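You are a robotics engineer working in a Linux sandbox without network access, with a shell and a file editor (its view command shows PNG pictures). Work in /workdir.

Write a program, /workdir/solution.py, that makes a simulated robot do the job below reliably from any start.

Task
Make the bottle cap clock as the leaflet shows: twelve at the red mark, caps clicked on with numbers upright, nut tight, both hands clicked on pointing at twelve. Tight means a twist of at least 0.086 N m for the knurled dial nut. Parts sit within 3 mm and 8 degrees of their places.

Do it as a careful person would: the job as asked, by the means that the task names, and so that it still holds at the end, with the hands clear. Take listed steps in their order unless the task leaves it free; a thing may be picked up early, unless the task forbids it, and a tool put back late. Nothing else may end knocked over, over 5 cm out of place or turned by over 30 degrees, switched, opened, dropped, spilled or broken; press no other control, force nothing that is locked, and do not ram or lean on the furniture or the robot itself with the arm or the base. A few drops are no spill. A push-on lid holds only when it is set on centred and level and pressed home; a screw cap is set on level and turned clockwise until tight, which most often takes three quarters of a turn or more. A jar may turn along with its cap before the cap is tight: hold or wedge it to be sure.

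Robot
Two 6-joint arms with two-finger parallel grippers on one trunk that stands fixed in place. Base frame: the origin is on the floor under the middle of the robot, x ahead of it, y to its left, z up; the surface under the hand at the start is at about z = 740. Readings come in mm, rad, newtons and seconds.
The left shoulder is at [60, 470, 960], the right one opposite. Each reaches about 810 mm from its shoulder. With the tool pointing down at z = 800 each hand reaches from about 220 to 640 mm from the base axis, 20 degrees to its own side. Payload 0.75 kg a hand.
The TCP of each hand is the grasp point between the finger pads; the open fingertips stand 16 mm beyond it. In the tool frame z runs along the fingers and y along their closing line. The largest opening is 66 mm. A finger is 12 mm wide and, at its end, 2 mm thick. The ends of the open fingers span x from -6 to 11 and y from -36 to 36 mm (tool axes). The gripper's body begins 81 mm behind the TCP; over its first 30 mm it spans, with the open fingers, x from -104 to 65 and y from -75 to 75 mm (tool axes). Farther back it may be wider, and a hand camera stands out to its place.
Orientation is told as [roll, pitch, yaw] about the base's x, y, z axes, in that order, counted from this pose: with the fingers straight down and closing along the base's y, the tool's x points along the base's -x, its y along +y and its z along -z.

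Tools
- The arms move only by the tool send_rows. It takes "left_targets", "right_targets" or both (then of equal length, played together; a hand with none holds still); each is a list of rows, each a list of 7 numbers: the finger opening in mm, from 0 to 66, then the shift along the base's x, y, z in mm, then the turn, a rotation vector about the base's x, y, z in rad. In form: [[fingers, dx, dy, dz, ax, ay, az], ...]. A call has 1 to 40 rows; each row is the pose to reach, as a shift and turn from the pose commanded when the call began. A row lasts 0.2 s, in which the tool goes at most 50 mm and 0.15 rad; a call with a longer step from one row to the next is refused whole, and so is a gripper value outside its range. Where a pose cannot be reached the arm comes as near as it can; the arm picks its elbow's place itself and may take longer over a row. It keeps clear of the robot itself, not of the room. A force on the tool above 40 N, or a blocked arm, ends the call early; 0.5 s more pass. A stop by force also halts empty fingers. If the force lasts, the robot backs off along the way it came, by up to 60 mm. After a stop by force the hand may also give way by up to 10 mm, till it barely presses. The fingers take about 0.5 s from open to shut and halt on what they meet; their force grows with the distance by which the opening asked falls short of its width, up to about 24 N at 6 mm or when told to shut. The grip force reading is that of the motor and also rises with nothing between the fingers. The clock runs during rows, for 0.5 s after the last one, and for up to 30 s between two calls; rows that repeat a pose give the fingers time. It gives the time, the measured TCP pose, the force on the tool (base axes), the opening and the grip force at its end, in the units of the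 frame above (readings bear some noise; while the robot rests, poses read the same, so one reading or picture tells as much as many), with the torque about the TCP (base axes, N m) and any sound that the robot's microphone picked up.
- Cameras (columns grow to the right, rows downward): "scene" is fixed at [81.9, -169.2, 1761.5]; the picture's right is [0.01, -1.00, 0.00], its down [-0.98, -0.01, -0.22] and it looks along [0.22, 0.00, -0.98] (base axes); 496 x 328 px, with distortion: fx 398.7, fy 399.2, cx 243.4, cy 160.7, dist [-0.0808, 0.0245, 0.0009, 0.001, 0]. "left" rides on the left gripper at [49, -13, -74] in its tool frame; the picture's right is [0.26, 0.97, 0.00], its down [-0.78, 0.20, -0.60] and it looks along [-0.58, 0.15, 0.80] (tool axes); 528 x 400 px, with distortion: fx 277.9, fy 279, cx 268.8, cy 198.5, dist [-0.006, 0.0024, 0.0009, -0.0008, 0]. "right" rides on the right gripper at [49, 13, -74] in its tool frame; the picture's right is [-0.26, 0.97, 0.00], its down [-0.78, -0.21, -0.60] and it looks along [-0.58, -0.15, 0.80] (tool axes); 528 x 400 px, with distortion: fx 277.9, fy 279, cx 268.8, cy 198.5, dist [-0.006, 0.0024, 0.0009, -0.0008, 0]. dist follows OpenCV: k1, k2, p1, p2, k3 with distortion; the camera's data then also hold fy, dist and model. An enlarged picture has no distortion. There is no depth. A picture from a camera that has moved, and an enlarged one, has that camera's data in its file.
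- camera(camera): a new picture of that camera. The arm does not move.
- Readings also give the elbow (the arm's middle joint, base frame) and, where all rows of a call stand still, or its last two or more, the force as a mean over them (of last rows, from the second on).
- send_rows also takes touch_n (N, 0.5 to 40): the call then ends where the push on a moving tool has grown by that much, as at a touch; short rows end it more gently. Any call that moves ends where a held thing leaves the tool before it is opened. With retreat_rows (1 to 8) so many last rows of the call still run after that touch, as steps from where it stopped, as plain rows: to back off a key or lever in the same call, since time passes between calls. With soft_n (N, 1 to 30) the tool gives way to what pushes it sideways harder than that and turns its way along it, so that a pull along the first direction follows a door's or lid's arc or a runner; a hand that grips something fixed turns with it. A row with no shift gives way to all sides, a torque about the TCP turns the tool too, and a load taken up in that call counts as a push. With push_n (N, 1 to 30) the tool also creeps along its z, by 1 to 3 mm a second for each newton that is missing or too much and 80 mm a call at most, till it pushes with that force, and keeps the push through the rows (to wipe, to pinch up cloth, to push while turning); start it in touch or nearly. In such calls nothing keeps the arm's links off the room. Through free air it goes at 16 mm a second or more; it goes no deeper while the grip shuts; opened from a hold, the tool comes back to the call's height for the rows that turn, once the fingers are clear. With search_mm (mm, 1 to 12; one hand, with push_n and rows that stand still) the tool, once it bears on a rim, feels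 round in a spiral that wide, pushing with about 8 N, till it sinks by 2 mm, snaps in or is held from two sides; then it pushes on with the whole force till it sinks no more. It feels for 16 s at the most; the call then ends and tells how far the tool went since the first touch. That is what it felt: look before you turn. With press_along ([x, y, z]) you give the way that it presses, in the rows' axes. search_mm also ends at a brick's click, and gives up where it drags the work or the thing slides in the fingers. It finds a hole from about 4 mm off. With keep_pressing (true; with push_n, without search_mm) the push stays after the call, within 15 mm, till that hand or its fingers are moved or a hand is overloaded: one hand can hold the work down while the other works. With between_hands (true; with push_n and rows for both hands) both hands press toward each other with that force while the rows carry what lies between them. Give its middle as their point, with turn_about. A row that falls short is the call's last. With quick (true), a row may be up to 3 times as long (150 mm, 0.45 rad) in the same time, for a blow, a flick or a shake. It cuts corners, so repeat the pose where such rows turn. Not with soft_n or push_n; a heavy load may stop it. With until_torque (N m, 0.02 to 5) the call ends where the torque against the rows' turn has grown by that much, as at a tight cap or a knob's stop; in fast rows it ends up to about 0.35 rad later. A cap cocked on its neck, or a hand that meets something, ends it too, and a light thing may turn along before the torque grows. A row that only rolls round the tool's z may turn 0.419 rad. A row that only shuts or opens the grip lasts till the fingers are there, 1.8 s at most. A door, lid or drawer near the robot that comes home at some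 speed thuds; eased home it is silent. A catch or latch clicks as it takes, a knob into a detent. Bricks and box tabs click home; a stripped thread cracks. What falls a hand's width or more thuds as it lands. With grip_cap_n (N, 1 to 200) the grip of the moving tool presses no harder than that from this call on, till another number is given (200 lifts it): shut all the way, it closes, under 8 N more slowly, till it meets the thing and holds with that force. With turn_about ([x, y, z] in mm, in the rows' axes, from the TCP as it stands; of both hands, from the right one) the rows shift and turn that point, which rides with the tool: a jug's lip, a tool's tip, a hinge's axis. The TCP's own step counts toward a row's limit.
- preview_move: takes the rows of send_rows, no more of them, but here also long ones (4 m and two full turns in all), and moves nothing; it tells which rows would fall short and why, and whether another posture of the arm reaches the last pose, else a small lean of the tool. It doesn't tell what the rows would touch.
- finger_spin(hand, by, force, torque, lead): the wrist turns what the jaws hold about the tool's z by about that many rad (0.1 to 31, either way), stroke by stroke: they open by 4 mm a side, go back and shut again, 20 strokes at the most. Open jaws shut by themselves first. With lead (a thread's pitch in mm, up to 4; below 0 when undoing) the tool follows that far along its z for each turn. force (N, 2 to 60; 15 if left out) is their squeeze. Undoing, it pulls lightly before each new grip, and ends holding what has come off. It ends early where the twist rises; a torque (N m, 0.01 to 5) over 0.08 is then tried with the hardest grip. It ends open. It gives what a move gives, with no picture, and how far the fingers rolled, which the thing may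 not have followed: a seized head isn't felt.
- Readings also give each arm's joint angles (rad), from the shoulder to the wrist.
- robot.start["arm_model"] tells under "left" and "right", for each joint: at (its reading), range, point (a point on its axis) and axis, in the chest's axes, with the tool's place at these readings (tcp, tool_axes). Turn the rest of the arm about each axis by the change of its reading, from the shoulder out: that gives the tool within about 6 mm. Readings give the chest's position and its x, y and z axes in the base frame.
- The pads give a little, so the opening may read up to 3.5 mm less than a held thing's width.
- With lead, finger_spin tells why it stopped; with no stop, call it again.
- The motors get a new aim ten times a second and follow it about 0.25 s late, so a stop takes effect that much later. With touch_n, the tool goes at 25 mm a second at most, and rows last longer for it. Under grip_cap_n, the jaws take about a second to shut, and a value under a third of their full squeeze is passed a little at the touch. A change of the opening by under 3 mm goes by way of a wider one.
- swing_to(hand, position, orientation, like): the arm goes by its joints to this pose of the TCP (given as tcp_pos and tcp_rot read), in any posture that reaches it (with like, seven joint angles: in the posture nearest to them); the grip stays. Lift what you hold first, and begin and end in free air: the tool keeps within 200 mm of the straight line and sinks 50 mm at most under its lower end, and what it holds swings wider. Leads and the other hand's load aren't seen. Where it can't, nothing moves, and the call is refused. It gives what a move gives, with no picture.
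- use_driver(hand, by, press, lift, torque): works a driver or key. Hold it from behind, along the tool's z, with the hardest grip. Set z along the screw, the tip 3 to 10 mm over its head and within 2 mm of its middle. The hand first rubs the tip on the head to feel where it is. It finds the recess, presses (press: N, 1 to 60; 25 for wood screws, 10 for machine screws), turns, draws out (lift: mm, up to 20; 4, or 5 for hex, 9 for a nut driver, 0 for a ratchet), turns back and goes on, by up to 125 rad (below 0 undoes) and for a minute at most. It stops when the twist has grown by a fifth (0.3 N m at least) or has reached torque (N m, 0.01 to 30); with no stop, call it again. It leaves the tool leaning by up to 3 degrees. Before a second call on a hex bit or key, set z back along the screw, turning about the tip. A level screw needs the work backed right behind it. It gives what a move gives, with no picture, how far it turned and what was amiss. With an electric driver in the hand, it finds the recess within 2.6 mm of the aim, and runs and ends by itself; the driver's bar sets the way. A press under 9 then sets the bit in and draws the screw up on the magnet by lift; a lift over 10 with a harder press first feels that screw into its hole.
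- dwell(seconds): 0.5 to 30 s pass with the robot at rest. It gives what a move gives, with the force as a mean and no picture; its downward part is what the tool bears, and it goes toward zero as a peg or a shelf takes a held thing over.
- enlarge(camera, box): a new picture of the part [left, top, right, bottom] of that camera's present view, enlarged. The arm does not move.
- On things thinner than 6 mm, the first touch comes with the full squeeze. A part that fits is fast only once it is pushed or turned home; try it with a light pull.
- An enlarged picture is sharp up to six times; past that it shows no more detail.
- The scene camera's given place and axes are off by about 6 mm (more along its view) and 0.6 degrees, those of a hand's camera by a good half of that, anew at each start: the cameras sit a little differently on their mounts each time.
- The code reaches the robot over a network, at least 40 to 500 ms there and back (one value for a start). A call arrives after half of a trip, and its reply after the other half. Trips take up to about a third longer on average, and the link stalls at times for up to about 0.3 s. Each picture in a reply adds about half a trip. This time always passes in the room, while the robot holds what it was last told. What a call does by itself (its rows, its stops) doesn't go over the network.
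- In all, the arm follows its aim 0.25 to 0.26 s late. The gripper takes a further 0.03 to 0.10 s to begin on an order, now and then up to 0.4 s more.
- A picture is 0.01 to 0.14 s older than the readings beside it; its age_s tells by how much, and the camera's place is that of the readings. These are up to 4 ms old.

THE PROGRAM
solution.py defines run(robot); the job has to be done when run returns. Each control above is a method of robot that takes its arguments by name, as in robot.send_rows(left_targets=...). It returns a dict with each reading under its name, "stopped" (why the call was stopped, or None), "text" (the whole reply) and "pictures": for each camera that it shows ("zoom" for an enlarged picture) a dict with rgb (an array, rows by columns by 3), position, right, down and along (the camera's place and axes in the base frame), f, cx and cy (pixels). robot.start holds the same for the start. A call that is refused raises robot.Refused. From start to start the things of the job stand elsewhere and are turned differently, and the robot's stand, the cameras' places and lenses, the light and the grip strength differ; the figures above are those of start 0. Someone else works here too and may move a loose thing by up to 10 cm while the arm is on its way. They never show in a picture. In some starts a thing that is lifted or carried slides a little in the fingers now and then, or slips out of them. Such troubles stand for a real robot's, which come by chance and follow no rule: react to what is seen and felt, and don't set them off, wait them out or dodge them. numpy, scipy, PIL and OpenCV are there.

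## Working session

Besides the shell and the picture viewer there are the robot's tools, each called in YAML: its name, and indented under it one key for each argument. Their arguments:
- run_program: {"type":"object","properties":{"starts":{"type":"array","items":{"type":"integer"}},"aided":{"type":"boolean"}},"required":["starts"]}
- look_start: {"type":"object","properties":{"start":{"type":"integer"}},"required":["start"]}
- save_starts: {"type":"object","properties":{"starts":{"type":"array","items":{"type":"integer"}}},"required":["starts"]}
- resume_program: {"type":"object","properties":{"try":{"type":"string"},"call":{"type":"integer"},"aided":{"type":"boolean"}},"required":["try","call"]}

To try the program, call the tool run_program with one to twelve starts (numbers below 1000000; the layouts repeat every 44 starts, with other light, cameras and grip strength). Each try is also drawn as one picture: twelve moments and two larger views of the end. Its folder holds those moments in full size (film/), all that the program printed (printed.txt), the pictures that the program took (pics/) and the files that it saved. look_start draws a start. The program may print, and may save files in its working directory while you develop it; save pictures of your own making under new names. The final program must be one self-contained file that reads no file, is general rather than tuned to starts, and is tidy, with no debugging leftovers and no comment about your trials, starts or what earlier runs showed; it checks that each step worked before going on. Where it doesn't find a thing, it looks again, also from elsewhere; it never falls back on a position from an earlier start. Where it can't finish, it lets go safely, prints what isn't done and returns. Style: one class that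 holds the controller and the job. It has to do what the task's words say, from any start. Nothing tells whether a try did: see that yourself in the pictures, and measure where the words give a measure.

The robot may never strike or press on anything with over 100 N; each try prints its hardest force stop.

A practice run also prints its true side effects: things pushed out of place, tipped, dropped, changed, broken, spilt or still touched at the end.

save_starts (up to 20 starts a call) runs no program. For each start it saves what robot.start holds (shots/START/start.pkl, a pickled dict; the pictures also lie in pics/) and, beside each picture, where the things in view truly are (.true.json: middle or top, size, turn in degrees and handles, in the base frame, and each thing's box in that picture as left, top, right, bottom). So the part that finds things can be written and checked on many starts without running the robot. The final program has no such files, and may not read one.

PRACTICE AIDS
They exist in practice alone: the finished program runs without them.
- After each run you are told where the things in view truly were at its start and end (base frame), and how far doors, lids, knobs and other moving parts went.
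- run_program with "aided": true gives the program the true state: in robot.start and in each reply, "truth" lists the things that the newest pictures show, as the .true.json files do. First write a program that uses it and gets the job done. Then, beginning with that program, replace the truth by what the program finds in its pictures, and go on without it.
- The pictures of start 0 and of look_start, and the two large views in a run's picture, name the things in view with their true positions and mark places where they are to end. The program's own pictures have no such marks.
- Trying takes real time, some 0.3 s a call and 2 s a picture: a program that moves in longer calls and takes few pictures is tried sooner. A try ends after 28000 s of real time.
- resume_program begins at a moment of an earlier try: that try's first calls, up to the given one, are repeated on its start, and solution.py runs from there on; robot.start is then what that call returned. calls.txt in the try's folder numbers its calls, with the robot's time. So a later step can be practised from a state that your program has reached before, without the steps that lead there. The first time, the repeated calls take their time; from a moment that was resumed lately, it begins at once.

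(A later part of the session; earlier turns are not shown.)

```bash
cd /workdir && cat src/50_ctl.py
```

```text
# ------------------------------------------------------- controller and job

FIRST_LOOK = (440, -50, 775)                             # where the dial's face is looked for first
STIFFNESS = np.array([240, 240, 240, 70, 80, 40]) * 1e3  # N mm per rad
SAG = 2500 / STIFFNESS                                   # rad per unit of weight_on_joints
DEAD_BAND = np.array([5, 10, 6, 3.5, 3, 4.5]) * 1e-3     # friction, as an angle of the command
ROW_SHIFT, ROW_TURN = 45.0, 0.14
CLEAR = 40                                               # height over the face for moving about
VIEW_POINT = np.array([-14.0, 0, 105])                   # well in sight, in the tool's frame

EASY_REACH, UPRIGHT_REACH = 645, 570                     # from a shoulder, leaning a little or not at all
DIAL_LEEWAY = 85                                         # how far the dial may be drawn from its place
STAND_GAP = 125                                          # from its middle to what its feet must not meet
MAT, POST_TOP = -26, -12.5                               # the mat and a waiting part's top, from the face
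MEETING = (400, 0, 960)                                  # where one hand passes a cap to the other
PRESS_OPENING = 9                                        # fingertips this far apart clear the pin
NUT_POINT = np.array([3, 0, TOUCH_Z])                    # the nut's axis between the fingertips
STROKE = 2.6                                             # the wrist rolls this far to either side
TIGHT, NUT_TWIST = 0.086, 0.125                          # N m: what is asked for, and what is aimed at
NUT_RISE = 0.24                                          # N m more for each rad past its seat
LIKENESS = {"cap": 0.6, "washer": 0.58, "nut": 0.58, "hand": 0.45}  # a match worth a closer look

# The estimate holds 18 errors an arm (joint zeros, sag under weight, camera mount) and the dial.
ARM_ERRORS = np.array([0.035] * 6 + [0.001, 0.01, 0.02, 0.02, 0.02, 0.001] + [4] * 3 + [0.006] * 3)
DIAL, DIAL_PLACE = slice(36, 40), [36, 37, 39]


class Setback(Exception):
    """A step did not work out; it may be tried again after a new look."""


class ClockBuilder:
    def __init__(self, robot):
        self.robot = robot
        start = robot.start
        self.arms = [make_arm(name, start["arm_model"][name], np.array(start["chest position"]))
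                     for name in ("left", "right")]
        self.estimate = np.r_[np.zeros(36), FIRST_LOOK, 0]
        self.covariance = np.diag(np.r_[ARM_ERRORS, ARM_ERRORS, 100, 100, 3, 1] ** 2)
        self.parts = make_parts()
        self.pin = new_part("dial's pin", "pin", 1.7, 6, 5, 21.5 * UP, (0, 0, 0))
        self.in_work, self.surveys = self.parts[0], 0
        self.dial_known, self.drawn, self.nearest_x = False, np.zeros(2), None
        self.take_readings(start)
        for index, arm in enumerate(self.arms):
            arm.errors = slice(18 * index, 18 * index + 18)
            arm.lens = make_view(start["pictures"][arm.name])
            arm.command = forward(arm, arm.q)[0]
            arm.nominal_mount = invert(arm.command) @ arm.lens.pose
            arm.bias, arm.band = np.zeros(6), DEAD_BAND.copy()
            arm.opening, arm.in_step, arm.parked, arm.calibrated, arm.sights = 66.0, False, False, False, []
            arm.part = arm.held = arm.taken_from = None

    # ---- readings and the arms' true poses

    def take_readings(self, reply):
        """Sharpens the noisy joint angles with the tool's pose, and listens for a part's click."""
        self.reply = reply
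        for line in reply.get("text", "").splitlines():
            if line.startswith("heard") and ("snap" in line or "pop" in line):
                self.in_work.clicked = line.rfind("snap") > line.rfind("pop")
        for arm in self.arms:
            q = np.array(reply[f"{arm.name}_joint angles"])[TURNING_JOINTS] * arm.signs
            tool = forward(arm, q)[0]
            rotation = Rotation.from_euler("xyz", reply[f"{arm.name}_tcp_rot"]).as_matrix() @ TOOL_DOWN
            weights = np.array([10] * 3 + [1500] * 3)
            error = np.r_[reply[f"{arm.name}_tcp_pos"] - tool[:3, 3], turn_vector(rotation @ tool[:3, :3].T)]
            slope = jacobian(arm, q) * weights[:, None]
            arm.q = q + np.linalg.solve(slope.T @ slope + 1e6 * np.eye(6), slope.T @ (error * weights))
            arm.width = reply[f"{arm.name}_gripper_width"]
        return reply

    def joint_errors(self, arm, q, estimate=None):
        errors = (self.estimate if estimate is None else estimate)[arm.errors]
        return errors[:6] + errors[6:12] * weight_on_joints(arm, q)

    def tool(self, arm, q=None, estimate=None):
        """Where the tool truly is at these joint readings."""
        q = arm.q if q is None else q
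        return forward(arm, q + self.joint_errors(arm, q, estimate))[0]

    def mount(self, arm, estimate=None):
        """The camera's pose in the tool's frame."""
        return arm.nominal_mount @ nudge((self.estimate if estimate is None else estimate)[arm.errors][12:])

    def dial(self, estimate=None):
        x, y, z, yaw = (self.estimate if estimate is None else estimate)[DIAL]
        return pose([x, y, z], about_z(yaw))

    def joints_for(self, arm, tool):
        """The joint readings at which the tool truly has this pose, or None."""
        q = backward(arm, tool)
        return None if q is None else q - self.joint_errors(arm, q)

    def strain(self, arm, tool):
        """How near a pose is to the arm's limits: 0 is at ease, from 1 on it is not to be used."""
        q = self.joints_for(arm, tool)
        if q is None:
            return np.inf
        return max(0, (q[1] - 0.95) / 0.17, (0.9 - q[2]) / 0.35, (q[2] - 2.3) / 0.3, (0.55 - q[4]) / 0.3,
                   (q[4] - 1.8) / 0.3, (abs(q[3]) - 0.8) / 0.6, (abs(q[5]) - 2.2) / 0.6)

    def learn(self, misfit, noise):
        """Corrects the estimate so that `misfit`, a function of it, comes to zero."""
        x = self.estimate
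        for _ in range(3):
            error, slope = slopes(misfit, x, 1e-5)
            gain = self.covariance @ slope.T @ np.linalg.inv(slope @ self.covariance @ slope.T + noise)
            x = self.estimate - gain @ (error + slope @ (self.estimate - x))
        self.estimate = x
        self.covariance = self.covariance - gain @ slope @ self.covariance

    # ---- moving

    def aim(self, arm, q):
        """The joint command that holds the arm at these readings against its weight."""
        return q + arm.bias - SAG * weight_on_joints(arm, q)

    def load(self, arm, force, point):
        """How far the joint commands must lie beyond a contact to press on it with a force."""
        return jacobian(arm, arm.q, point)[:3].T @ force / STIFFNESS

    def send(self, arm, commands, opening=None, **options):
        """Plays joint commands, one a row; steps that are too long are split."""
        if opening is not None:
            arm.opening = float(np.clip(opening, 0, 66))
        poses, last = [], arm.command
        for q in commands:
            goal = forward(arm, np.clip(q, arm.limits[:, 0] + 0.005, arm.limits[:, 1] - 0.005))[0]
            step = np.r_[goal[:3, 3] - last[:3, 3], turn_vector(goal[:3, :3] @ last[:3, :3].T)]
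            count = int(max(size(step[:3]) / ROW_SHIFT, size(step[3:]) / ROW_TURN)) + 1
            poses += [pose(last[:3, 3] + step[:3] * k / count, turn(step[3:] * k / count) @ last[:3, :3])
                      for k in range(1, count + 1)]
            last = goal
        for first in range(0, len(poses), 40):
            batch = poses[first:first + 40]
            rows = [[arm.opening, *(goal[:3, 3] - arm.command[:3, 3]).tolist(),
                     *turn_vector(goal[:3, :3] @ arm.command[:3, :3].T).tolist()] for goal in batch]
            reply = self.take_readings(self.robot.send_rows(**{f"{arm.name}_targets": rows}, **options))
            arm.command = batch[-1]
            if reply["stopped"] or "out of reach" in reply["text"]:
                self.lose_step(arm)
                raise Setback(reply["stopped"] or f"the {arm.name} arm fell short")
            if arm.part and not self.holds(arm):
                raise Setback(f"the {arm.part.name} is no longer between the fingers")

    def holds(self, arm):
        return arm.part is not None and arm.width > arm.part.radius

    def lose_step(self, arm):
        """Notes that the robot has changed the arm's command by itself."""
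        arm.command, arm.in_step = forward(arm, self.aim(arm, arm.q))[0], False

    def get_in_step(self, arm):
        """Gives the arm an absolute command, so that the shifts of later rows are exact. In free air."""
        arm.bias[:] = 0
        tool = forward(arm, self.aim(arm, arm.q))[0]
        like = np.zeros(7)
        like[TURNING_JOINTS] = arm.q * arm.signs
        angles = Rotation.from_matrix(tool[:3, :3] @ TOOL_DOWN).as_euler("xyz")
        with suppress(self.robot.Refused):
            self.take_readings(self.robot.swing_to(hand=arm.name, position=tool[:3, 3].tolist(),
                                                   orientation=angles.tolist(), like=like.tolist()))
            arm.command, arm.in_step = tool, True

    def path(self, arm, goals, speed):
        """Joint readings along straight lines through tool poses, one a row, easing in and out."""
        path = [arm.q]
        for goal in goals:
            first, last = path[-1], self.joints_for(arm, goal)
            if last is None:
                raise Setback(f"the {arm.name} arm cannot reach {goal[:3, 3].round()}")
            start = self.tool(arm, first)[:3, 3]
            count = int(max(size(goal[:3, 3] - start) / (0.2 * speed), np.abs(last - first).max() / 0.1)) + 2
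            for share in np.arange(1, count + 1) / count:
                share -= 0.5 * np.sin(2 * np.pi * share) / (2 * np.pi)
                q = first + (last - first) * share
                on_line = self.joints_for(arm, pose(start + (goal[:3, 3] - start) * share, self.tool(arm, q)[:3, :3]))
                path.append(q if on_line is None or np.abs(on_line - q).max() > 0.5 else on_line)
        return np.array(path[1:])

    def follow(self, arm, path, opening=None, free=True):
        """Follows joint readings, leading each joint by its friction; in free air it learns from the miss."""
        start = arm.q
        steps = np.diff(np.vstack([start, path]), axis=0)
        lead = np.clip(steps * len(path) / 0.0015, -1, 1)
        commands = [self.aim(arm, q) + way * arm.band for q, way in zip(path, lead)]
        self.send(arm, commands + [commands[-1], self.aim(arm, path[-1])], opening)
        if free:
            miss, travel = path[-1] - arm.q, np.abs(path[-1] - start)
            stuck = np.abs(arm.q - start) < 0.0007
            miss = np.clip(miss + stuck * lead[-1] * 0.0015, -0.012, 0.012) * (travel > 0.0012)
            arm.bias += miss * np.where(travel > 0.03, 0.5, 0.3)
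            arm.band = np.clip(arm.band + 0.15 * miss * lead[-1], 0.3 * DEAD_BAND, 2.2 * DEAD_BAND)

    def glide(self, arm, *goals, speed=150, opening=None, free=True):
        self.follow(arm, self.path(arm, goals, speed), opening, free)

    def lifted(self, tool):
        """A tool pose raised, if need be, so that the fingertips pass over the clock."""
        return raised(tool, max(0, self.dial()[2, 3] + CLEAR - apply(tool, TIP)[2]))

    def travel(self, arm, goal, opening=None):
        """Goes up, across and down to a tool pose, after the other arm has made room."""
        for other in self.arms:
            if other is not arm and not other.parked:
                self.park(other)
        self.rise(arm)
        arm.parked = False
        over = self.lifted(goal)
        self.glide(arm, *([over, goal] if over[2, 3] > goal[2, 3] + 1 else [goal]), opening=opening)

    def rise(self, arm):
        tool = self.tool(arm)
        if self.lifted(tool)[2, 3] > tool[2, 3] + 4:
            self.glide(arm, self.lifted(tool), speed=80, free=False)
        if not arm.in_step:
            self.get_in_step(arm)

    def park(self, arm):
        self.rise(arm)
        self.glide(arm, tool_pose([340, 400 * arm.side, 920], 0, 0, TIP))
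        arm.parked = True

    def settle(self, arm, goal, point, across, upward, axes=np.eye(3)):
        """Brings a point of the tool within `across` and `upward` of where a tool pose has it, as far as may be.

        The shoulder and elbow move in coarse jerks, so the wrist alone does the last millimetres.
        """
        into_axes = np.kron(np.eye(2), axes.T)
        for _ in range(12):
            twist = turn_vector(goal[:3, :3] @ self.tool(arm)[:3, :3].T)
            error = into_axes @ np.r_[-self.gap(arm, goal, point), twist]
            coarse = abs(error[2]) > upward or size(error[:2]) > 3 or size(error[3:5]) > 0.025
            if not coarse and size(error[:2]) < across and abs(error[5]) < 0.02:
                return
            weights = np.array([1, 1, 1 if coarse else 0.1, 60, 60, 60])
            moving = np.array([coarse] * 3 + [True] * 3)
            for _ in range(2):
                slope = into_axes @ jacobian(arm, arm.q, point) * weights[:, None] * moving
                step = np.linalg.solve(slope.T @ slope + 400 * np.eye(6), slope.T @ (error * weights))
                moving &= np.abs(step) > [0.002, 0.001, 0.003, 0.0005, 0.0005, 0.008]
            self.follow(arm, np.array([arm.q + step * moving]))
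        debug('  unsettled', self.gap(arm, goal, point))

    def gap(self, arm, goal, point):
        """How far a point of the tool is from where a tool pose has it."""
        return apply(self.tool(arm), point) - apply(goal, point)

    def set_fingers(self, arm, opening, down=0):
        """Opens or shuts the fingers, bearing down with a force meanwhile."""
        rows = 3 + int(abs(opening - arm.width) / 45)
        self.send(arm, [self.aim(arm, arm.q) + self.load(arm, -down * UP, TIP)] * rows, opening)

    # ---- looking

    def look(self, arm, points=None, margin=0):
        """A picture of the hand's camera, enlarged to some points and a margin if they are given."""
        if points is None:
            picture = self.robot.camera(camera=arm.name)["pictures"][arm.name]
        else:
            points = apply(invert(self.tool(arm) @ self.mount(arm)), points)
            pixels, shape = project(arm.lens, points), arm.lens.shape
            span = np.ptp(pixels, axis=0) + 2 * margin * arm.lens.focal / max(points[:, 2].min(), 20)
            half = np.clip((span / shape).max(), 1 / 6, 1) * shape / 2
            middle = np.clip((pixels.min(0) + pixels.max(0)) / 2, half, shape - half)
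            box = np.round(np.r_[middle - half, middle + half]).astype(int).tolist()
            picture = self.robot.enlarge(camera=arm.name, box=box)["pictures"]["zoom"]
        view = make_view(picture)
        q = backward(arm, view.pose @ invert(arm.nominal_mount))
        if q is not None and np.abs(q - arm.q).max() < 0.05:
            arm.q = q
        view.q = arm.q
        hide_fingers(view, self.mount(arm), arm.width)
        return view

    def camera(self, arm, view, estimate=None):
        """Where the hand's camera truly was for a picture."""
        return self.tool(arm, view.q, estimate) @ self.mount(arm, estimate)

    def learn_from_fingers(self, arm):
        """Finds where the camera sits on the hand from its own fingertips. Over the bright dial."""
        view = self.look(arm, apply(self.tool(arm), [TIP]), arm.width / 2 + 6)
        view.hidden *= 0
        edge = finger_edge(arm.width)
        fit = fit_outline(view, invert(self.mount(arm)), lambda eye: [edge], [3, 3, 3, 1e-3, 1e-3, 1e-3],
                          (30, 16, 8, 4, 2, 2), TIP)
        if fit.share < 0.6:
            return False
        seen = apply(fit.frame, TIP)
        self.learn(lambda estimate: apply(self.mount(arm, estimate), seen) - TIP, np.eye(3) * 0.25 ** 2)
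        return True

    def dial_misfit(self, arm, view, frame, estimate=None):
        """How far the dial of the estimate lies from a frame fitted in a picture, near the fingertips."""
        pivot = apply(invert(frame) @ invert(self.mount(arm)), TIP)
        gap = invert(frame) @ invert(self.camera(arm, view, estimate)) @ self.dial(estimate)
        return np.r_[apply(gap, pivot) - pivot, turn_vector(gap[:3, :3])]

    def see_dial(self, arm):
        """Fits the dial in a new picture and learns from it. Gives its pose as seen from here, or None."""
        view = self.look(arm)
        if arm.part:
            hide(view, apply(invert(self.mount(arm)) @ arm.held, 1.1 * hull_of(arm.part)))
        bare = [part.hour for part in self.parts if part.hour and not part.done]
        expected = invert(self.camera(arm, view)) @ self.dial()
        pivot = apply(invert(self.dial()) @ self.tool(arm), TIP)
        spread, least = ([4, 4, 0.5, 0.004, 0.004, 0.03], 30) if arm.calibrated else ([5, 5, 5, 0.03, 0.03, 0.03], 60)
        fit = self.dial_known and fit_outline(view, expected, dial_outline(bare), spread, (10, 8, 6, 4, 3, 2, 2), pivot)
        if not (fit and is_dial(fit, least)):
            if fit: debug('dial?', fit.counts, view=view, arm=arm, fit=fit)
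            under = invert(self.camera(arm, view)) @ pose([*apply(self.tool(arm), VIEW_POINT)[:2], self.dial()[2, 3]])
            fit = seek_dial(view, under, bare, [3, 3, 10, 0.06, 0.06, 0.01])
            if fit is None:
                debug('no dial', view=view, arm=arm)
                return None

        def misfit(estimate):
            return self.dial_misfit(arm, view, fit.frame, estimate)

        if arm.calibrated:
            self.covariance[DIAL_PLACE, DIAL_PLACE] += 0.7 ** 2, 0.7 ** 2, 0.004 ** 2
        noise = np.diag(np.array([0.4] * 3 + [0.002] * 3) ** 2) * max(1, 250 / fit.hits)
        error, slope = slopes(misfit, self.estimate, 1e-5)
        surprise = error @ np.linalg.solve(slope @ self.covariance @ slope.T + noise, error)
        if surprise > 25 or self.covariance[DIAL, DIAL][0, 0] > 50 ** 2:
            debug('dial moved', (self.camera(arm, view) @ fit.frame)[:3, 3] - self.dial()[:3, 3], np.degrees(yaw_of(self.camera(arm, view) @ fit.frame)), fit.counts)
            self.shift_dial(self.camera(arm, view) @ fit.frame)
        self.learn(misfit, noise)
        self.dial_known = True
        if not arm.calibrated:
            arm.sights.append((view, fit.frame))
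        return self.camera(arm, view) @ fit.frame


    def shift_dial(self, where):
        """Takes a new pose of the dial into the estimate, together with the loose parts that lie on it."""
        before = self.dial()
        riding = [part for part in self.parts if part.pose is not None and self.is_on_dial(part.pose)]
        self.estimate[DIAL_PLACE] = *where[:2, 3], yaw_of(where)
        self.covariance[DIAL_PLACE, DIAL_PLACE] += 100 ** 2, 100 ** 2, 1
        for part in riding:
            part.pose = self.dial() @ invert(before) @ part.pose

    def is_on_dial(self, where):
        offset = where[:3, 3] - self.dial()[:3, 3]
        return size(offset[:2]) < DIAL_RADIUS and offset[2] > -5
```

```bash
cd /workdir && sed -n 1,300p src/60_job.py
```

```text
    # ---- finding the dial and the parts

    def go_to_view(self, place, turn_by=0, arms=None):
        """Takes the arm that is most at ease to where it overlooks a place. None if neither can."""
        views = []
        for arm in arms or self.arms:
            away = place - arm.shoulder
            for lean in (-0.3, -0.1, 0.1, 0.3):
                goal = tool_pose(place, np.arctan2(away[1], away[0]) + turn_by * (lean < 0.2), lean, VIEW_POINT)
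                views.append((self.strain(arm, goal), lean + size(away) / 1000, goal, arm))
        strain, _, goal, arm = min(views, key=lambda view: view[0] + view[1])
        if strain > 1:
            return None
        self.travel(arm, goal, opening=None if arm.part else 66)
        return arm

    def find_dial(self, arms=None):
        """Seeks the dial afresh: where it was, and then all over the table. Gives the arm that has seen it."""
        self.dial_known, last = False, self.dial()[:3, 3]
        spots = [np.array([x, y, last[2]]) for x in (330, 440, 540) for y in (-300, -170, -50, 70, 200)]
        for spot in [last] + sorted(spots, key=lambda spot: size(spot - last)):
            for turn_by in (0, 1):
                arm = self.go_to_view(spot, turn_by, arms)
                if arm and self.see_dial(arm) is not None:
                    return arm
        raise Setback("the dial is nowhere to be seen")

    def calibrate(self, arm):
        """Learns an arm's errors from pictures of the dial in many postures."""
        before = self.estimate.copy(), self.covariance.copy()
        for _ in range(4):
            self.estimate, self.covariance = before[0].copy(), before[1].copy()
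            arm.sights, fingers_seen = [], 0
            self.find_dial([arm])
            away = (self.dial()[:3, 3] - arm.shoulder) * [1, 1, 0]
            heading = np.arctan2(away[1], away[0])
            for turn_by, lean, back, height in ((0, 0, 30, 90), (-1.3, 0, 20, 80), (1.3, 0, 20, 80), (0, 0.5, 50, 70),
                                                (0.6, 0.5, 40, 60), (-0.6, 0.5, 40, 60), (2.2 * arm.side, 0, 40, 70),
                                                (0, -0.2, 70, 70), (0, 0.2, 0, 60), (0, 0, 30, 45)):
                goals = [tool_pose(self.dial()[:3, 3] - away / size(away) * (back + more) + UP * height,
                                   heading + turn_by, lean, TIP) for more in range(0, 100, 20)]
                goal = next((goal for goal in goals if self.strain(arm, goal) < 1), None)
                if goal is not None:
                    self.travel(arm, goal, opening=40)
                    if turn_by == 0 and lean == 0 or not fingers_seen:
                        fingers_seen += self.learn_from_fingers(arm)
                    self.see_dial(arm)
            misfits = [size(self.dial_misfit(arm, *sight)[:3]) for sight in arm.sights]
            debug('calibrated', arm.name, fingers_seen, np.round(misfits, 1), self.estimate[DIAL])
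            if fingers_seen and len(misfits) >= 6 and max(misfits) < 2:
                arm.calibrated, arm.sights = True, []
                return
        raise Setback(f"the {arm.name} arm's pictures of the dial do not agree")

    def survey(self, parts, near=None):
        """Looks over the table, nearest to a place first, until it has seen these parts. Each time from another side."""
        middle, turn_by = self.dial()[:3, 3], (0, 1.2, -1.2)[self.surveys % 3]
        views = [(middle + [x, y, POST_TOP], turn_by) for xs in ((-5, -75), (60, -130))
                 for y in (240, -230, -310, 320, 130, -130, 0) for x in xs]
        if near is not None:
            views.sort(key=lambda view: size(view[0][:2] - near[:2]))
            views[:0] = [(np.array([*near[:2], middle[2]]), angle) for angle in (0, 1.2, -1.2)]
        for spot, angle in views:
            if arm := self.go_to_view(spot, angle):
                self.identify(arm, spot)
                debug('survey', arm.name, spot, [part.name for part in parts if part.pose is None])
            if all(part.pose is not None for part in parts):
                return
        self.surveys += 1

    def identify(self, arm, spot):
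        """Enlarges whatever looks like a missing part in the hand's picture, and notes the parts it finds."""
        view = self.look(arm)
        debug(None, view=view, arm=arm)
        camera, dial = self.camera(arm, view), self.dial()[:3, 3]
        missing = [part for part in self.parts if not part.done and part.pose is None]
        for (kind, colour), one in {(part.kind, part.colour): part for part in missing}.items():
            alike = [part for part in self.parts if not part.done and (part.kind, part.colour) == (kind, colour)]
            least = LIKENESS[kind] - 0.12 * (one.lost_at is not None)
            for on_dial in (False, True):
                level = pose([*spot[:2], dial[2] + (one.height if on_dial else POST_TOP)])
                for frame in spot_part(view, one, invert(camera) @ level, 170, 8, least):
                    guess = camera @ frame
                    past_rim = size(guess[:2, 3] - dial[:2]) - DIAL_RADIUS
                    if (past_rim < 5 if on_dial else past_rim > -15) and any(
                            part.pose is None for part in alike) and not self.is_taken(guess, colour):
                        self.read_part(arm, alike, guess)

    def is_taken(self, guess, colour):
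        """Whether a part of this colour is known to lie at a place."""
        places = [self.place_of(part) for part in self.parts if part.colour == colour and (part.hour or not part.done)]
        return any(size(place[:2, 3] - guess[:2, 3]) < 12 for place in places if place is not None)

    def place_of(self, part):
        return self.dial() @ part.seat if part.done else part.pose

    def read_part(self, arm, alike, guess):
        """Tells from an enlarged picture which of some like parts lies at a place, if any.

        One that went missing may lie aslant, and a cap may lie overturned.
        """
        part = alike[0]
        view = self.look(arm, apply(guess, hull_of(part)), 14 if part.kind == "hand" else 7)
        camera = self.camera(arm, view)
        frame, reach, turned, ways = invert(camera) @ guess, 6, np.pi, [np.eye(4)]
        lost = [part for part in alike if part.pose is None and part.lost_at is not None]
        if part.kind == "hand":
            middle = hull_of(part)[:, 0].max() - 20
            reach, turned, ways = 16, 0.15, [np.eye(4), pose([middle, 0, 0], about_z(np.pi))]
        rounds = [(alike, ways), (lost, [way @ tilt for way in ways for tilt in TILTS])]
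        if part.hour:
            rounds.append((lost, [tilt @ FLIP for tilt in [np.eye(4)] + TILTS]))
        for parts, ways in rounds:
            spreads = [(3, 5, 0.1 if part.hour or part.lost_at is not None else 0.005) for part in parts]
            fits = [(fit, part) for part, spread in zip(parts, spreads) for way in ways
                    if (fit := seek_part(view, part, frame @ way, reach, turned, spread))]
            if fits:
                fit, part = max(fits, key=lambda entry: entry[0].share)
                self.note(part, camera @ fit.frame)
                debug('found', part.name, part.pose[:3, 3], lean_of(part.pose), view=view, arm=arm, part=part, fit=fit, expected=guess)
                return
        debug(None, view=view, arm=arm, part=part, expected=guess)

    def note(self, part, seen):
        """Notes where a part lies: level if it is nearly so, and on the dial or the mat if it is nearly there."""
        side = upper_side(seen)
        top = seen @ side
        if lean_of(top) < 0.1:
            top = pose(top[:3, 3], about_z(yaw_of(top)))
            room = top[2, 3] - part.height - self.floor_under(top)
            top = raised(top, -room if abs(room) < 3 or -5 < room < 0 else 0)
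        part.pose = top @ side
        if part.stand is None and part.lost_at is None:
            part.stand = part.pose

    def lose(self, part, near):
        part.pose, part.lost_at = None, near

    def floor_under(self, where):
        """The height of the flat surface under a place: the dial's face or the mat."""
        return self.dial()[2, 3] + (0 if self.is_on_dial(where) else MAT)

    def see_part(self, arm, part, expected, reach, turned, spread):
        """A part's pose from an enlarged picture of where it is expected, or None."""
        view = self.look(arm, apply(expected, hull_of(part)), reach + 2)
        camera = self.camera(arm, view)
        frame = invert(camera) @ expected
        fit = fit_part(view, part, frame, spread)
        if fit is None or fit.share < 0.75:
            other = seek_part(view, part, frame, reach + 3, turned, np.array(spread) * [1, 2, 2])
            fit = other if fit is None or other and other.share > fit.share + 0.05 else fit
        debug(None, view=view, arm=arm, part=part, fit=fit, expected=expected)
        return fit and camera @ fit.frame

    # ---- choosing grips

    def obstacles(self, but):
        """What stands on the table, as upright cylinders: x, y, radius and top."""
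        x, y, z = self.dial()[:3, 3]
        mat = z + MAT if but.pose is None else min(z + MAT, but.pose[2, 3] - but.height)
        things = [(x, y, 1000, mat), (x, y, DIAL_RADIUS, z)] + [(x, y, 4, z + 21.5)] * (but.kind == "cap")
        for part in self.parts:
            if part.hour and part is not but:
                things.append((*apply(self.dial(), peg_place(part.hour))[:2], PEG_RADIUS, z + PEG_HEIGHT))
            if part is not but and self.place_of(part) is not None:
                things += cylinders_of(part, self.place_of(part), part.radius)
            if part.stand is not None and (part.pose is None or size(part.pose[:3, 3] - part.stand[:3, 3]) > 12):
                things += cylinders_of(part, raised(part.stand, -3), min(part.radius, 11))
        return np.array(things)

    def crowding(self, arm, tool, opening, things):
        """How hard a tool pose is: under 1 if the arm reaches it and nothing is in the way."""
        strain = max(self.strain(arm, tool), self.strain(arm, raised(tool, 25)))
        if strain >= 1:
            return strain
        points = apply(tool, gripper_points(opening, self.mount(arm)))
        things = things[things[:, 3] > points[:, 2].min() + 1.5]
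        gaps = np.maximum(np.linalg.norm(points[:, None, :2] - things[:, :2], axis=2) - things[:, 2],
                          points[:, 2:] - things[:, 3])
        return max(strain, (5 - gaps.min(initial=5)) / 4)

    def grip_depth(self, part):
        """How far down the fingertips take a part as it lies, and whether they then touch what it lies on."""
        top = part.pose @ upper_side(part.pose)
        room = max(top[2, 3] - self.floor_under(top) - 8 * lean_of(top), part.height)
        depth = 4.5 if is_overturned(part.pose) else part.depth
        return min(depth, room), room < depth + 1

    def plan(self, part, targets, most_lean=0.6, pressing=False):
        """The easiest arm, grip and target for carrying a part. None if there is none.

        `targets` are pairs of a cost and a pose, the cheapest first.
        """
        things, side, best = self.obstacles(part), upper_side(part.pose), (np.inf, None)
        depth, opening = (0, PRESS_OPENING) if pressing else (self.grip_depth(part)[0], 2 * part.radius + 9)
        headings = [(heading, 0) for heading in np.arange(24) * np.pi / 12]
        if part.kind == "hand" and not pressing:
            headings = [(end + skew, 2 * abs(skew)) for end in (0, np.pi) for skew in (0, -0.15, 0.15, -0.3, 0.3)]
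        leans = [lean for lean in (0, 0.15, -0.15, 0.3, -0.3, 0.4, 0.5, 0.6, 0.7, 0.8) if lean <= most_lean]
        for lean, arm, (heading, base) in product(leans, self.arms, headings):
            base += 1.5 * abs(lean) + 0.05 * abs(wrap(yaw_of(part.pose @ side) + heading + 0.5 * arm.side))
            if base + targets[0][0] >= best[0]:
                continue
            grip = side @ grip_for(depth, heading, lean)
            at_pick = self.crowding(arm, part.pose @ grip, opening, things)
            for cost, target in targets:
                if at_pick >= 1 or base + cost + at_pick >= best[0]:
                    break
                worst = max(at_pick, self.crowding(arm, raised(target @ grip, part.heights[-1]), opening, things))
                if worst < 1 and base + cost + worst < best[0]:
                    best = base + cost + worst, (arm, grip, target)
        return best[1]

    def lay_cost(self, where):
        """How unhandy a pose on the dial is: turned from twelve, or far from one of the arms."""
        far = max(size(where[:2, 3] - arm.shoulder[:2]) for arm in self.arms)
        return 3 * abs(wrap(yaw_of(where) - yaw_of(self.dial()))) + far / 30

    def room_on_dial(self, part):
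        """Poses in which a part can lie on the dial's face, each with its cost, the cheapest first."""
        others = [other.pose[:2, 3] for other in self.parts
                  if other is not part and not other.done and other.pose is not None]
        spots = [apply(self.dial(), peg_place(hour) * 0.48 + part.height * UP) for hour in range(2, 11)]
        places = [pose(spot, about_z(yaw_of(self.dial()) + angle)) for spot in spots
                  for angle in (0, 0.4, -0.4, 0.8, -0.8, 1.3, -1.3, 2, -2, np.pi)
                  if all(size(spot[:2] - other) > 45 for other in others)]
        return sorted(((self.lay_cost(place), place) for place in places), key=lambda entry: entry[0])

    def plan_meeting(self, giver, taker):
        """The pose in which one hand holds a cap out, and the tool pose in which the other takes it crosswise."""
        def unease(arm, tool):
            q = self.joints_for(arm, tool)
            return np.inf if q is None else max(abs(q[3]) / 2.9, abs(q[5]) / 2.7, 0.4 / max(q[4], 0.01), q[4] / 2.1,
                                                q[1] / 1.15)

        closing = invert(giver.held)[:3, 1]
        meetings = []
        for tilt, roll, side in product((1.1, 1.3, 1.5), np.arange(12) * np.pi / 6, (0, np.pi)):
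            place = pose(MEETING, turn([-taker.side * tilt, 0, 0]) @ about_z(roll))
            goal = place @ grip_for(8.4, np.arctan2(closing[1], closing[0]) + side, 0.35)
            meetings.append((max(unease(giver, place @ invert(giver.held)), unease(taker, goal)), place, goal))
        worst, place, goal = min(meetings, key=lambda meeting: meeting[0])
        debug('  meeting', worst, self.joints_for(giver, place @ invert(giver.held)), self.joints_for(taker, goal))
        if worst > 1:
            raise Setback("the hands cannot meet")
        return place, goal

    # ---- handling a part

    def approach(self, arm, part, grip, opening):
        """Brings the fingers round a part that lies at its pose, looking at it on the way."""
        self.travel(arm, drawn_back(part.pose, grip, 22), opening=max(opening + 12, 40))
        for height, reach in ((22, 8), (0, 2)):
            tilted = lean_of(part.pose @ upper_side(part.pose)) > 0.05
            seen = self.see_part(arm, part, part.pose, reach, 0.3, (2, 3 if height else 1, 0.1 if tilted else 0.02))
            if seen is None and height:
                self.lose(part, part.pose[:3, 3])
                raise Setback(f"the {part.name} is not where it was")
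            if seen is not None:
                debug('  seen', height, seen[:3, 3] - part.pose[:3, 3], lean_of(seen))
                tilt = lean_of(invert(part.pose) @ seen)
                self.note(part, seen)
                if tilt > 0.2:
                    raise Setback(f"the {part.name} has tipped")
            self.close_in(arm, part.pose, grip, opening if height else None, 1.2 if self.grip_depth(part)[1] else -0.2)
        debug('  at grip', self.gap(arm, part.pose @ grip, TIP))

    def close_in(self, arm, where, grip, opening, short):
        """Brings the tool to just short of a grip: from afar if an opening is given, else the last little way."""
        goal, axes = drawn_back(where, grip, short), where[:3, :3]
        if opening:
            self.glide(arm, drawn_back(where, grip, 10), opening=opening)
            self.settle(arm, drawn_back(where, grip, 10), TIP, 1.5, 2, axes)
            self.glide(arm, goal, speed=30)
        self.settle(arm, goal, TIP, *((1.5, 1.5) if opening else (0.7, 0.7)), axes)

    def grasp(self, arm, part, where, down=0):
        """Shuts the fingers on a part that has a pose between them."""
        held = invert(self.tool(arm)) @ where
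        self.set_fingers(arm, 0, down)
        debug('  width', arm.width)
        if not (-2.2 if part.hour else -3.6) < arm.width - 2 * part.radius < 1.5:
            raise Setback(f"the fingers did not close well on the {part.name}")
        arm.part, arm.held = part, held

    def pick(self, arm, part, grip):
        """Takes a part from where it lies. If it lies flat, the fingertips go right down to the surface."""
        self.approach(arm, part, grip, 2 * part.radius + 10)
        flat = self.grip_depth(part)[1]
        if flat:
            self.glide(arm, raised(part.pose @ grip, -1.2), speed=15, free=False)
            debug('  touch', self.gap(arm, part.pose @ grip, TIP))
        self.grasp(arm, part, part.pose, 4 * flat)
        arm.taken_from, part.pose, part.presses = part.pose, None, 0

    def see_held(self, arm):
        """Measures anew how the part lies between the fingers. False if it cannot be made out."""
        part, before = arm.part, arm.held
        spread = (1.5, 1, 0.05) if part.hour else (1.5, 0.3, 0.02)
        seen = self.see_part(arm, part, self.tool(arm) @ before, 3, 0.4, spread)
```

```bash
cd /workdir && sed -n 301,600p src/60_job.py
```

```text
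        if seen is not None:
            arm.held = invert(self.tool(arm)) @ seen
        debug('  held', arm.width, seen is not None, (invert(before) @ arm.held)[:3, 3], turn_vector((invert(before) @ arm.held)[:3, :3]) * 57.3)
        return seen is not None

    def line_up(self, arm, target):
        """Brings the held part just over a pose in the dial's frame. Gives the tool's pose for setting it there."""
        part = arm.part
        for _ in range(4):
            goal, seen = self.dial() @ target @ invert(arm.held), False
            if self.crowding(arm, raised(goal, part.heights[-1]), 2 * part.radius + 7, self.obstacles(part)) > 1.3:
                raise Setback(f"the {part.name} cannot be brought to its place with this grip")
            self.travel(arm, raised(goal, part.heights[0] + 9))
            for across, upward in ((1.5, 1.5), (0.6 if part.hour else 0.3, 1.2)):
                dial = self.see_dial(arm)
                if dial is None or size(self.gap(arm, dial @ target @ invert(arm.held), TIP)[:2]) > 10:
                    self.find_dial([arm])
                    break
                debug('  dial', dial[:3, 3] - self.dial()[:3, 3])
                seen |= self.see_held(arm)
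                goal, point = dial @ target @ invert(arm.held), apply(arm.held, -UP * part.height)
                self.settle(arm, raised(goal, part.heights[0] + 2.5), point, across, upward)
            else:
                debug('  hover', self.gap(arm, goal, point))
                if not seen:
                    raise Setback(f"the {part.name} lies askew between the fingers")
                return goal, point
        raise Setback("the dial cannot be made out from close by")

    def sink(self, arm, goal, point, enough, feel=False):
        """Lowers the tool lightly until it is `enough` over a pose or meets something. Gives the height left.

        With `feel` it seeks a way on where it is held up.
        """
        height, misses = self.gap(arm, goal, point)[2], 0
        while height > enough and misses <= (3 if feel else 1):
            if misses and feel:
                self.circle_round(arm, goal, point, 0.6 * misses)
            self.glide(arm, raised(goal, max(self.gap(arm, goal, point)[2] - 4, -1.5)), speed=15, free=False)
            before, height = height, self.gap(arm, goal, point)[2]
            misses = misses + 1 if height > before - 0.7 else 0
            debug('   down', self.gap(arm, goal, point))
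        return height

    def circle_round(self, arm, goal, point, radius):
        """Rubs a point of the tool round its goal with the wrist alone, bearing down lightly."""
        angles = np.arange(21) * np.pi / 4
        radii = radius * np.minimum(1, np.minimum(angles, angles[-1] - angles) / 2)
        shifts = np.c_[radii * np.cos(angles), radii * np.sin(angles)] - self.gap(arm, goal, point)[:2]
        slope = jacobian(arm, arm.q, point)
        steps = np.zeros((len(angles), 6))
        steps[:, 3:5] = np.linalg.solve(slope[:2, 3:5], shifts.T).T
        down = np.linalg.solve(slope, [0, 0, -3, 0, 0, 0])
        lead = np.clip(np.diff(steps, axis=0, prepend=0) / 0.001, -1, 1) + np.sign(down) * [0, 1, 1, 0, 0, 0]
        self.send(arm, self.aim(arm, arm.q) + down + steps + lead * arm.band)
        debug('   felt', radius, self.gap(arm, goal, point))

    def push(self, arm, part, goal, point, forces):
        """Presses down over a tool pose with ever more force, until the part is heard to click."""
        for force in forces:
            if part.clicked:
                return
            q = self.joints_for(arm, raised(goal, self.gap(arm, goal, point)[2]))
            self.send(arm, [self.aim(arm, arm.q if q is None else q) + self.load(arm, -UP * force, point)] * 3)
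            debug('   push', force, self.gap(arm, goal, point))

    def let_go(self, arm):
        """Opens the fingers without pulling at what they hold, and draws them up."""
        part, arm.part = arm.part, None
        part.pose, part.lost_at = self.tool(arm) @ arm.held, apply(self.tool(arm), TIP)
        self.set_fingers(arm, 2 * part.radius + 8, 2.5)
        self.glide(arm, raised(self.tool(arm), 24), speed=60, free=False)

    def set_down(self, arm, where):
        """Lays the held part on whatever is at a pose."""
        part = arm.part
        self.travel(arm, raised(where @ invert(arm.held), 12))
        self.see_held(arm)
        goal, point = where @ invert(arm.held), apply(arm.held, -UP * part.height / 2)
        self.settle(arm, raised(goal, 6), point, 1, 1.5)
        self.sink(arm, goal, point, 0.5)
        self.let_go(arm)
        self.note(part, pose([*part.pose[:2, 3], where[2, 3]], part.pose[:3, :3]))

    def lay_aside(self, arm):
        """Lays the held part down: a cap on the dial's face if there is room, else where it came from."""
        part, place = arm.part, arm.taken_from
        if part.hour:
            with suppress(Setback):
                self.find_dial([arm])
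                things, side = self.obstacles(part), FLIP if arm.held[2, 2] > 0 else np.eye(4)
                place = next((room @ side for _, room in self.room_on_dial(part)
                              if self.crowding(arm, raised(room @ side @ invert(arm.held), 4), 40, things) < 0.8), place)
        if self.holds(arm):
            self.set_down(arm, place)

    def put_on(self, arm, target):
        """Sets the held part onto its peg or the shaft. A clock hand is pushed home before it is let go."""
        part = arm.part
        for _ in range(3):
            goal, point = self.line_up(arm, target)
            part.clicked = False
            if self.sink(arm, goal, point, part.heights[-1], feel=not part.hour) < part.heights[1]:
                break
        else:
            raise Setback(f"the {part.name} does not go on")
        if part.kind == "hand":
            self.push(arm, part, goal, point, (5, 9, 13))
        self.let_go(arm)

    def press_home(self, part):
        """Presses on a part's top with the fingertips. Gives the arm."""
        plan = self.plan(part, [(0, part.pose)], 0.7, pressing=True)
        if plan is None:
            self.bring_dial([part], urgent=True)
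            raise Setback(f"no finger reaches the {part.name}")
        arm, grip, _ = plan
        goal, point = part.pose @ grip, invert(grip)[:3, 3]
        self.travel(arm, raised(goal, 14), opening=PRESS_OPENING)
        self.settle(arm, raised(goal, 9 if part.name == "hour hand" else 4), point, 0.7, 1.5)
        self.sink(arm, goal, point, 0.5)
        self.push(arm, part, goal, point, (8, 14, 20, 26))
        part.presses += 1
        self.glide(arm, raised(goal, 24), speed=60, free=False)
        self.set_fingers(arm, 44)
        return arm

    def misplacement(self, arm, part):
        """Sees where a part lies, and gives its pose relative to its seat. None if it is not near there."""
        height = part.pose[2, 3] - (self.dial() @ part.seat)[2, 3] if part.kind == "nut" else 0
        for turn_by in (0.5, -0.5, None):
            dial = self.see_dial(arm)
            if dial is not None:
                seen = self.see_part(arm, part, raised(dial @ part.seat, height), 4, 0.4, (2, 2, 0.04))
                if seen is not None:
                    error = invert(dial @ part.seat) @ seen
                    part.pose = self.dial() @ part.seat @ error
                    debug('  result', error[:3, 3], turn_vector(error[:3, :3]) * 57.3, part.clicked)
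                    return error
            if turn_by is not None:
                arm = self.go_to_view((self.dial() @ part.seat)[:3, 3] - 25 * UP, turn_by) or arm
        self.dial_known = False
        self.lose(part, (self.dial() @ part.seat)[:3, 3])
        return None

    def turn_over(self, cap):
        """One hand takes an overturned cap and holds it out to the other, which lays it down the right way up."""
        plan = self.plan(cap, [(0, cap.pose)])
        if plan is None:
            self.bring_dial([cap], urgent=True)
            raise Setback(f"no hand can take the overturned {cap.name}")
        giver, grip, _ = plan
        taker = next(arm for arm in self.arms if arm is not giver)
        debug('turn over', cap.name, giver.name)
        self.pick(giver, cap, grip)
        self.rise(giver)
        self.see_held(giver)
        place, goal = self.plan_meeting(giver, taker)
        self.glide(giver, raised(self.tool(giver), 70), place @ invert(giver.held))
        self.settle(giver, place @ invert(giver.held), TIP, 3, 3)
        taker.parked, grip = False, invert(place) @ goal
        self.glide(taker, drawn_back(place, grip, 110), drawn_back(place, grip, 50), opening=56)
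        seen = self.see_part(taker, cap, self.tool(giver) @ giver.held, 20, np.pi, (3, 6, 0.06))
        if seen is not None:
            grip = pose(rotation=about_z(-yaw_of(invert(place) @ seen))) @ grip
            self.glide(taker, drawn_back(seen, grip, 22), speed=60)
            seen = self.see_part(taker, cap, seen, 8, 0.3, (2, 3, 0.04))
        if seen is not None:
            self.close_in(taker, seen, grip, 42, 0)
            debug('  off', (self.tool(giver) @ giver.held)[:3, 3] - seen[:3, 3], self.gap(taker, seen @ grip, TIP))
            seen = self.see_part(taker, cap, seen, 3, 0.3, (2, 1, 0.02))
        if seen is None:
            raise Setback(f"the {cap.name} cannot be made out in the other hand")
        self.close_in(taker, seen, grip, None, 0)
        self.grasp(taker, cap, seen)
        taker.taken_from, giver.part = giver.taken_from @ FLIP, None
        self.back_off(giver)
        self.lay_aside(taker)

    def back_off(self, arm):
        """Opens an empty hand and draws it out from whatever is between its fingers."""
        self.set_fingers(arm, max(arm.width + 10, 30))
        if size(self.tool(arm)[:3, 3] - MEETING) < 60:
            self.glide(arm, self.tool(arm) @ pose(-70 * UP), speed=60)
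        self.rise(arm)

    def twist_on(self, arm, idle, step):
        """Turns the gripped nut through one stroke of the wrist. Gives the twist that it has taken.

        `idle` collects the torque readings of a nut that runs freely.
        """
        start, width = arm.q, arm.width
        middle = apply(forward(arm, start)[0], NUT_POINT)
        command = self.aim(arm, start) + self.load(arm, -6 * UP, NUT_POINT)
        q, twist, most = start, 0, 0
        while q[5] < STROKE - 0.01 and twist < NUT_TWIST:
            angle = min(STROKE - q[5], step if twist < 0.06 else max(0.06, (NUT_TWIST + 0.01 - twist) / NUT_RISE))
            rows, count = [], int(angle / 0.13) + 1
            for _ in range(count):
                last, q = q, q + [0, 0, 0, 0, 0, angle / count]
                drift = middle - apply(forward(arm, q)[0], NUT_POINT)
                q[3:5] += np.linalg.solve(jacobian(arm, q, NUT_POINT)[:2, 3:5], drift[:2])
                rows.append(command + q - start + np.clip((q - last) / 0.001, -1, 1) * arm.band)
            torques = []
            while not torques or len(torques) < 4 and torques[0] - np.median(idle) > 0.05:
                self.send(arm, rows[-1:] if torques else rows + rows[-1:])
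                torques.append(self.reply[f"{arm.name}_torque"][2])
            twist = np.mean(torques) - np.median(idle)
            most = max(most, twist if len(torques) > 1 else 0)
            idle.append(torques[0])
            debug('   twist', q[5], twist, arm.width, apply(forward(arm, arm.q)[0], NUT_POINT) - middle)
            if width - arm.width > 1.5 or size((apply(forward(arm, arm.q)[0], NUT_POINT) - middle)[:2]) > 2.5:
                break
        return most

    def tighten(self, nut):
        """Screws the nut down stroke by stroke, until it has taken the twist that makes it tight."""
        def grip(arm, roll):
            away = nut.pose[:3, 3] - arm.shoulder
            goal = tool_pose(nut.pose[:3, 3] - UP * nut.depth, np.arctan2(away[1], away[0]) - roll, 0, NUT_POINT)
            return invert(nut.pose) @ goal

        def strain(arm):
            return self.strain(arm, nut.pose @ grip(arm, 0))

        nut.pose = pose(nut.pose[:3, 3])
        self.bring_dial([nut], UPRIGHT_REACH, urgent=min(map(strain, self.arms)) > 1)
        arm = min(self.arms, key=strain)
        if strain(arm) > 1.2:
            raise Setback("no hand can stand upright over the nut")
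        self.approach(arm, nut, grip(arm, -STROKE), 29)
        idle, slips = [0.05], 0
        for stroke in range(24):
            height = nut.pose[2, 3] - (self.dial() @ nut.seat)[2, 3]
            if stroke > 9 and height > 4:
                nut.presses = 2
                raise Setback("the nut does not take the thread")
            self.set_fingers(arm, 0)
            if arm.width < 17:
                raise Setback("the fingers did not close well on the nut")
            twist = self.twist_on(arm, idle, 1.3 if height > 2.5 else 0.35)
            debug(' stroke', height, twist, np.median(idle))
            self.set_fingers(arm, 30, 2.5)
            slips += twist > TIGHT + 0.012
            if height < 2.2 and (twist >= NUT_TWIST or slips >= 3):
                self.dial_known = False
                self.rise(arm)
                return
            self.follow(arm, np.linspace(arm.q, np.r_[arm.q[:5], -STROKE], 8)[1:], free=False)
            seen = self.see_part(arm, nut, raised(nut.pose, -0.5), 4, 0, (2, 1, 0.01))
            if seen is None:
                raise Setback("the nut is not to be seen between the fingers")
            self.estimate[DIAL_PLACE[:2]], nut.pose = seen[:2, 3], pose(seen[:3, 3])
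            self.settle(arm, nut.pose @ grip(arm, -STROKE), NUT_POINT, 0.6, 0.9)
        raise Setback("the nut does not get tight")

    def move_dial(self, place):
        """Draws the dial by its pin to another place. False if no hand can."""
        pin = self.pin
        pin.pose = self.dial() @ pin.seat
        plan = self.plan(pin, [(0, pose([*place, pin.pose[2, 3]], pin.pose[:3, :3]))], 0.8)
        if plan is None:
            return False
        arm, grip, target = plan
        self.travel(arm, raised(pin.pose @ grip, 12), opening=24)
        dial = self.see_dial(arm)
        if dial is None or size(dial[:2, 3] - pin.pose[:2, 3]) > 15:
            raise Setback("the dial is not where it was")
        goal = pose(dial[:3, 3] - pin.pose[:3, 3] + pin.seat[:3, 3]) @ pin.pose @ grip
        self.glide(arm, goal, speed=40)
        self.settle(arm, goal, TIP, 1, 1)
        self.set_fingers(arm, 0)
        start = self.tool(arm)
        if arm.width > 0.5:
            self.glide(arm, pose(target[:3, 3] - pin.pose[:3, 3]) @ start, speed=25, free=False)
        debug('  dragged', arm.width, self.tool(arm)[:3, 3] - start[:3, 3])
        self.drawn += self.gap(arm, start, TIP)[:2]
        self.shift_dial(pose(self.gap(arm, start, TIP)) @ self.dial())
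        self.set_fingers(arm, 24)
        self.find_dial([arm])
        return True
```

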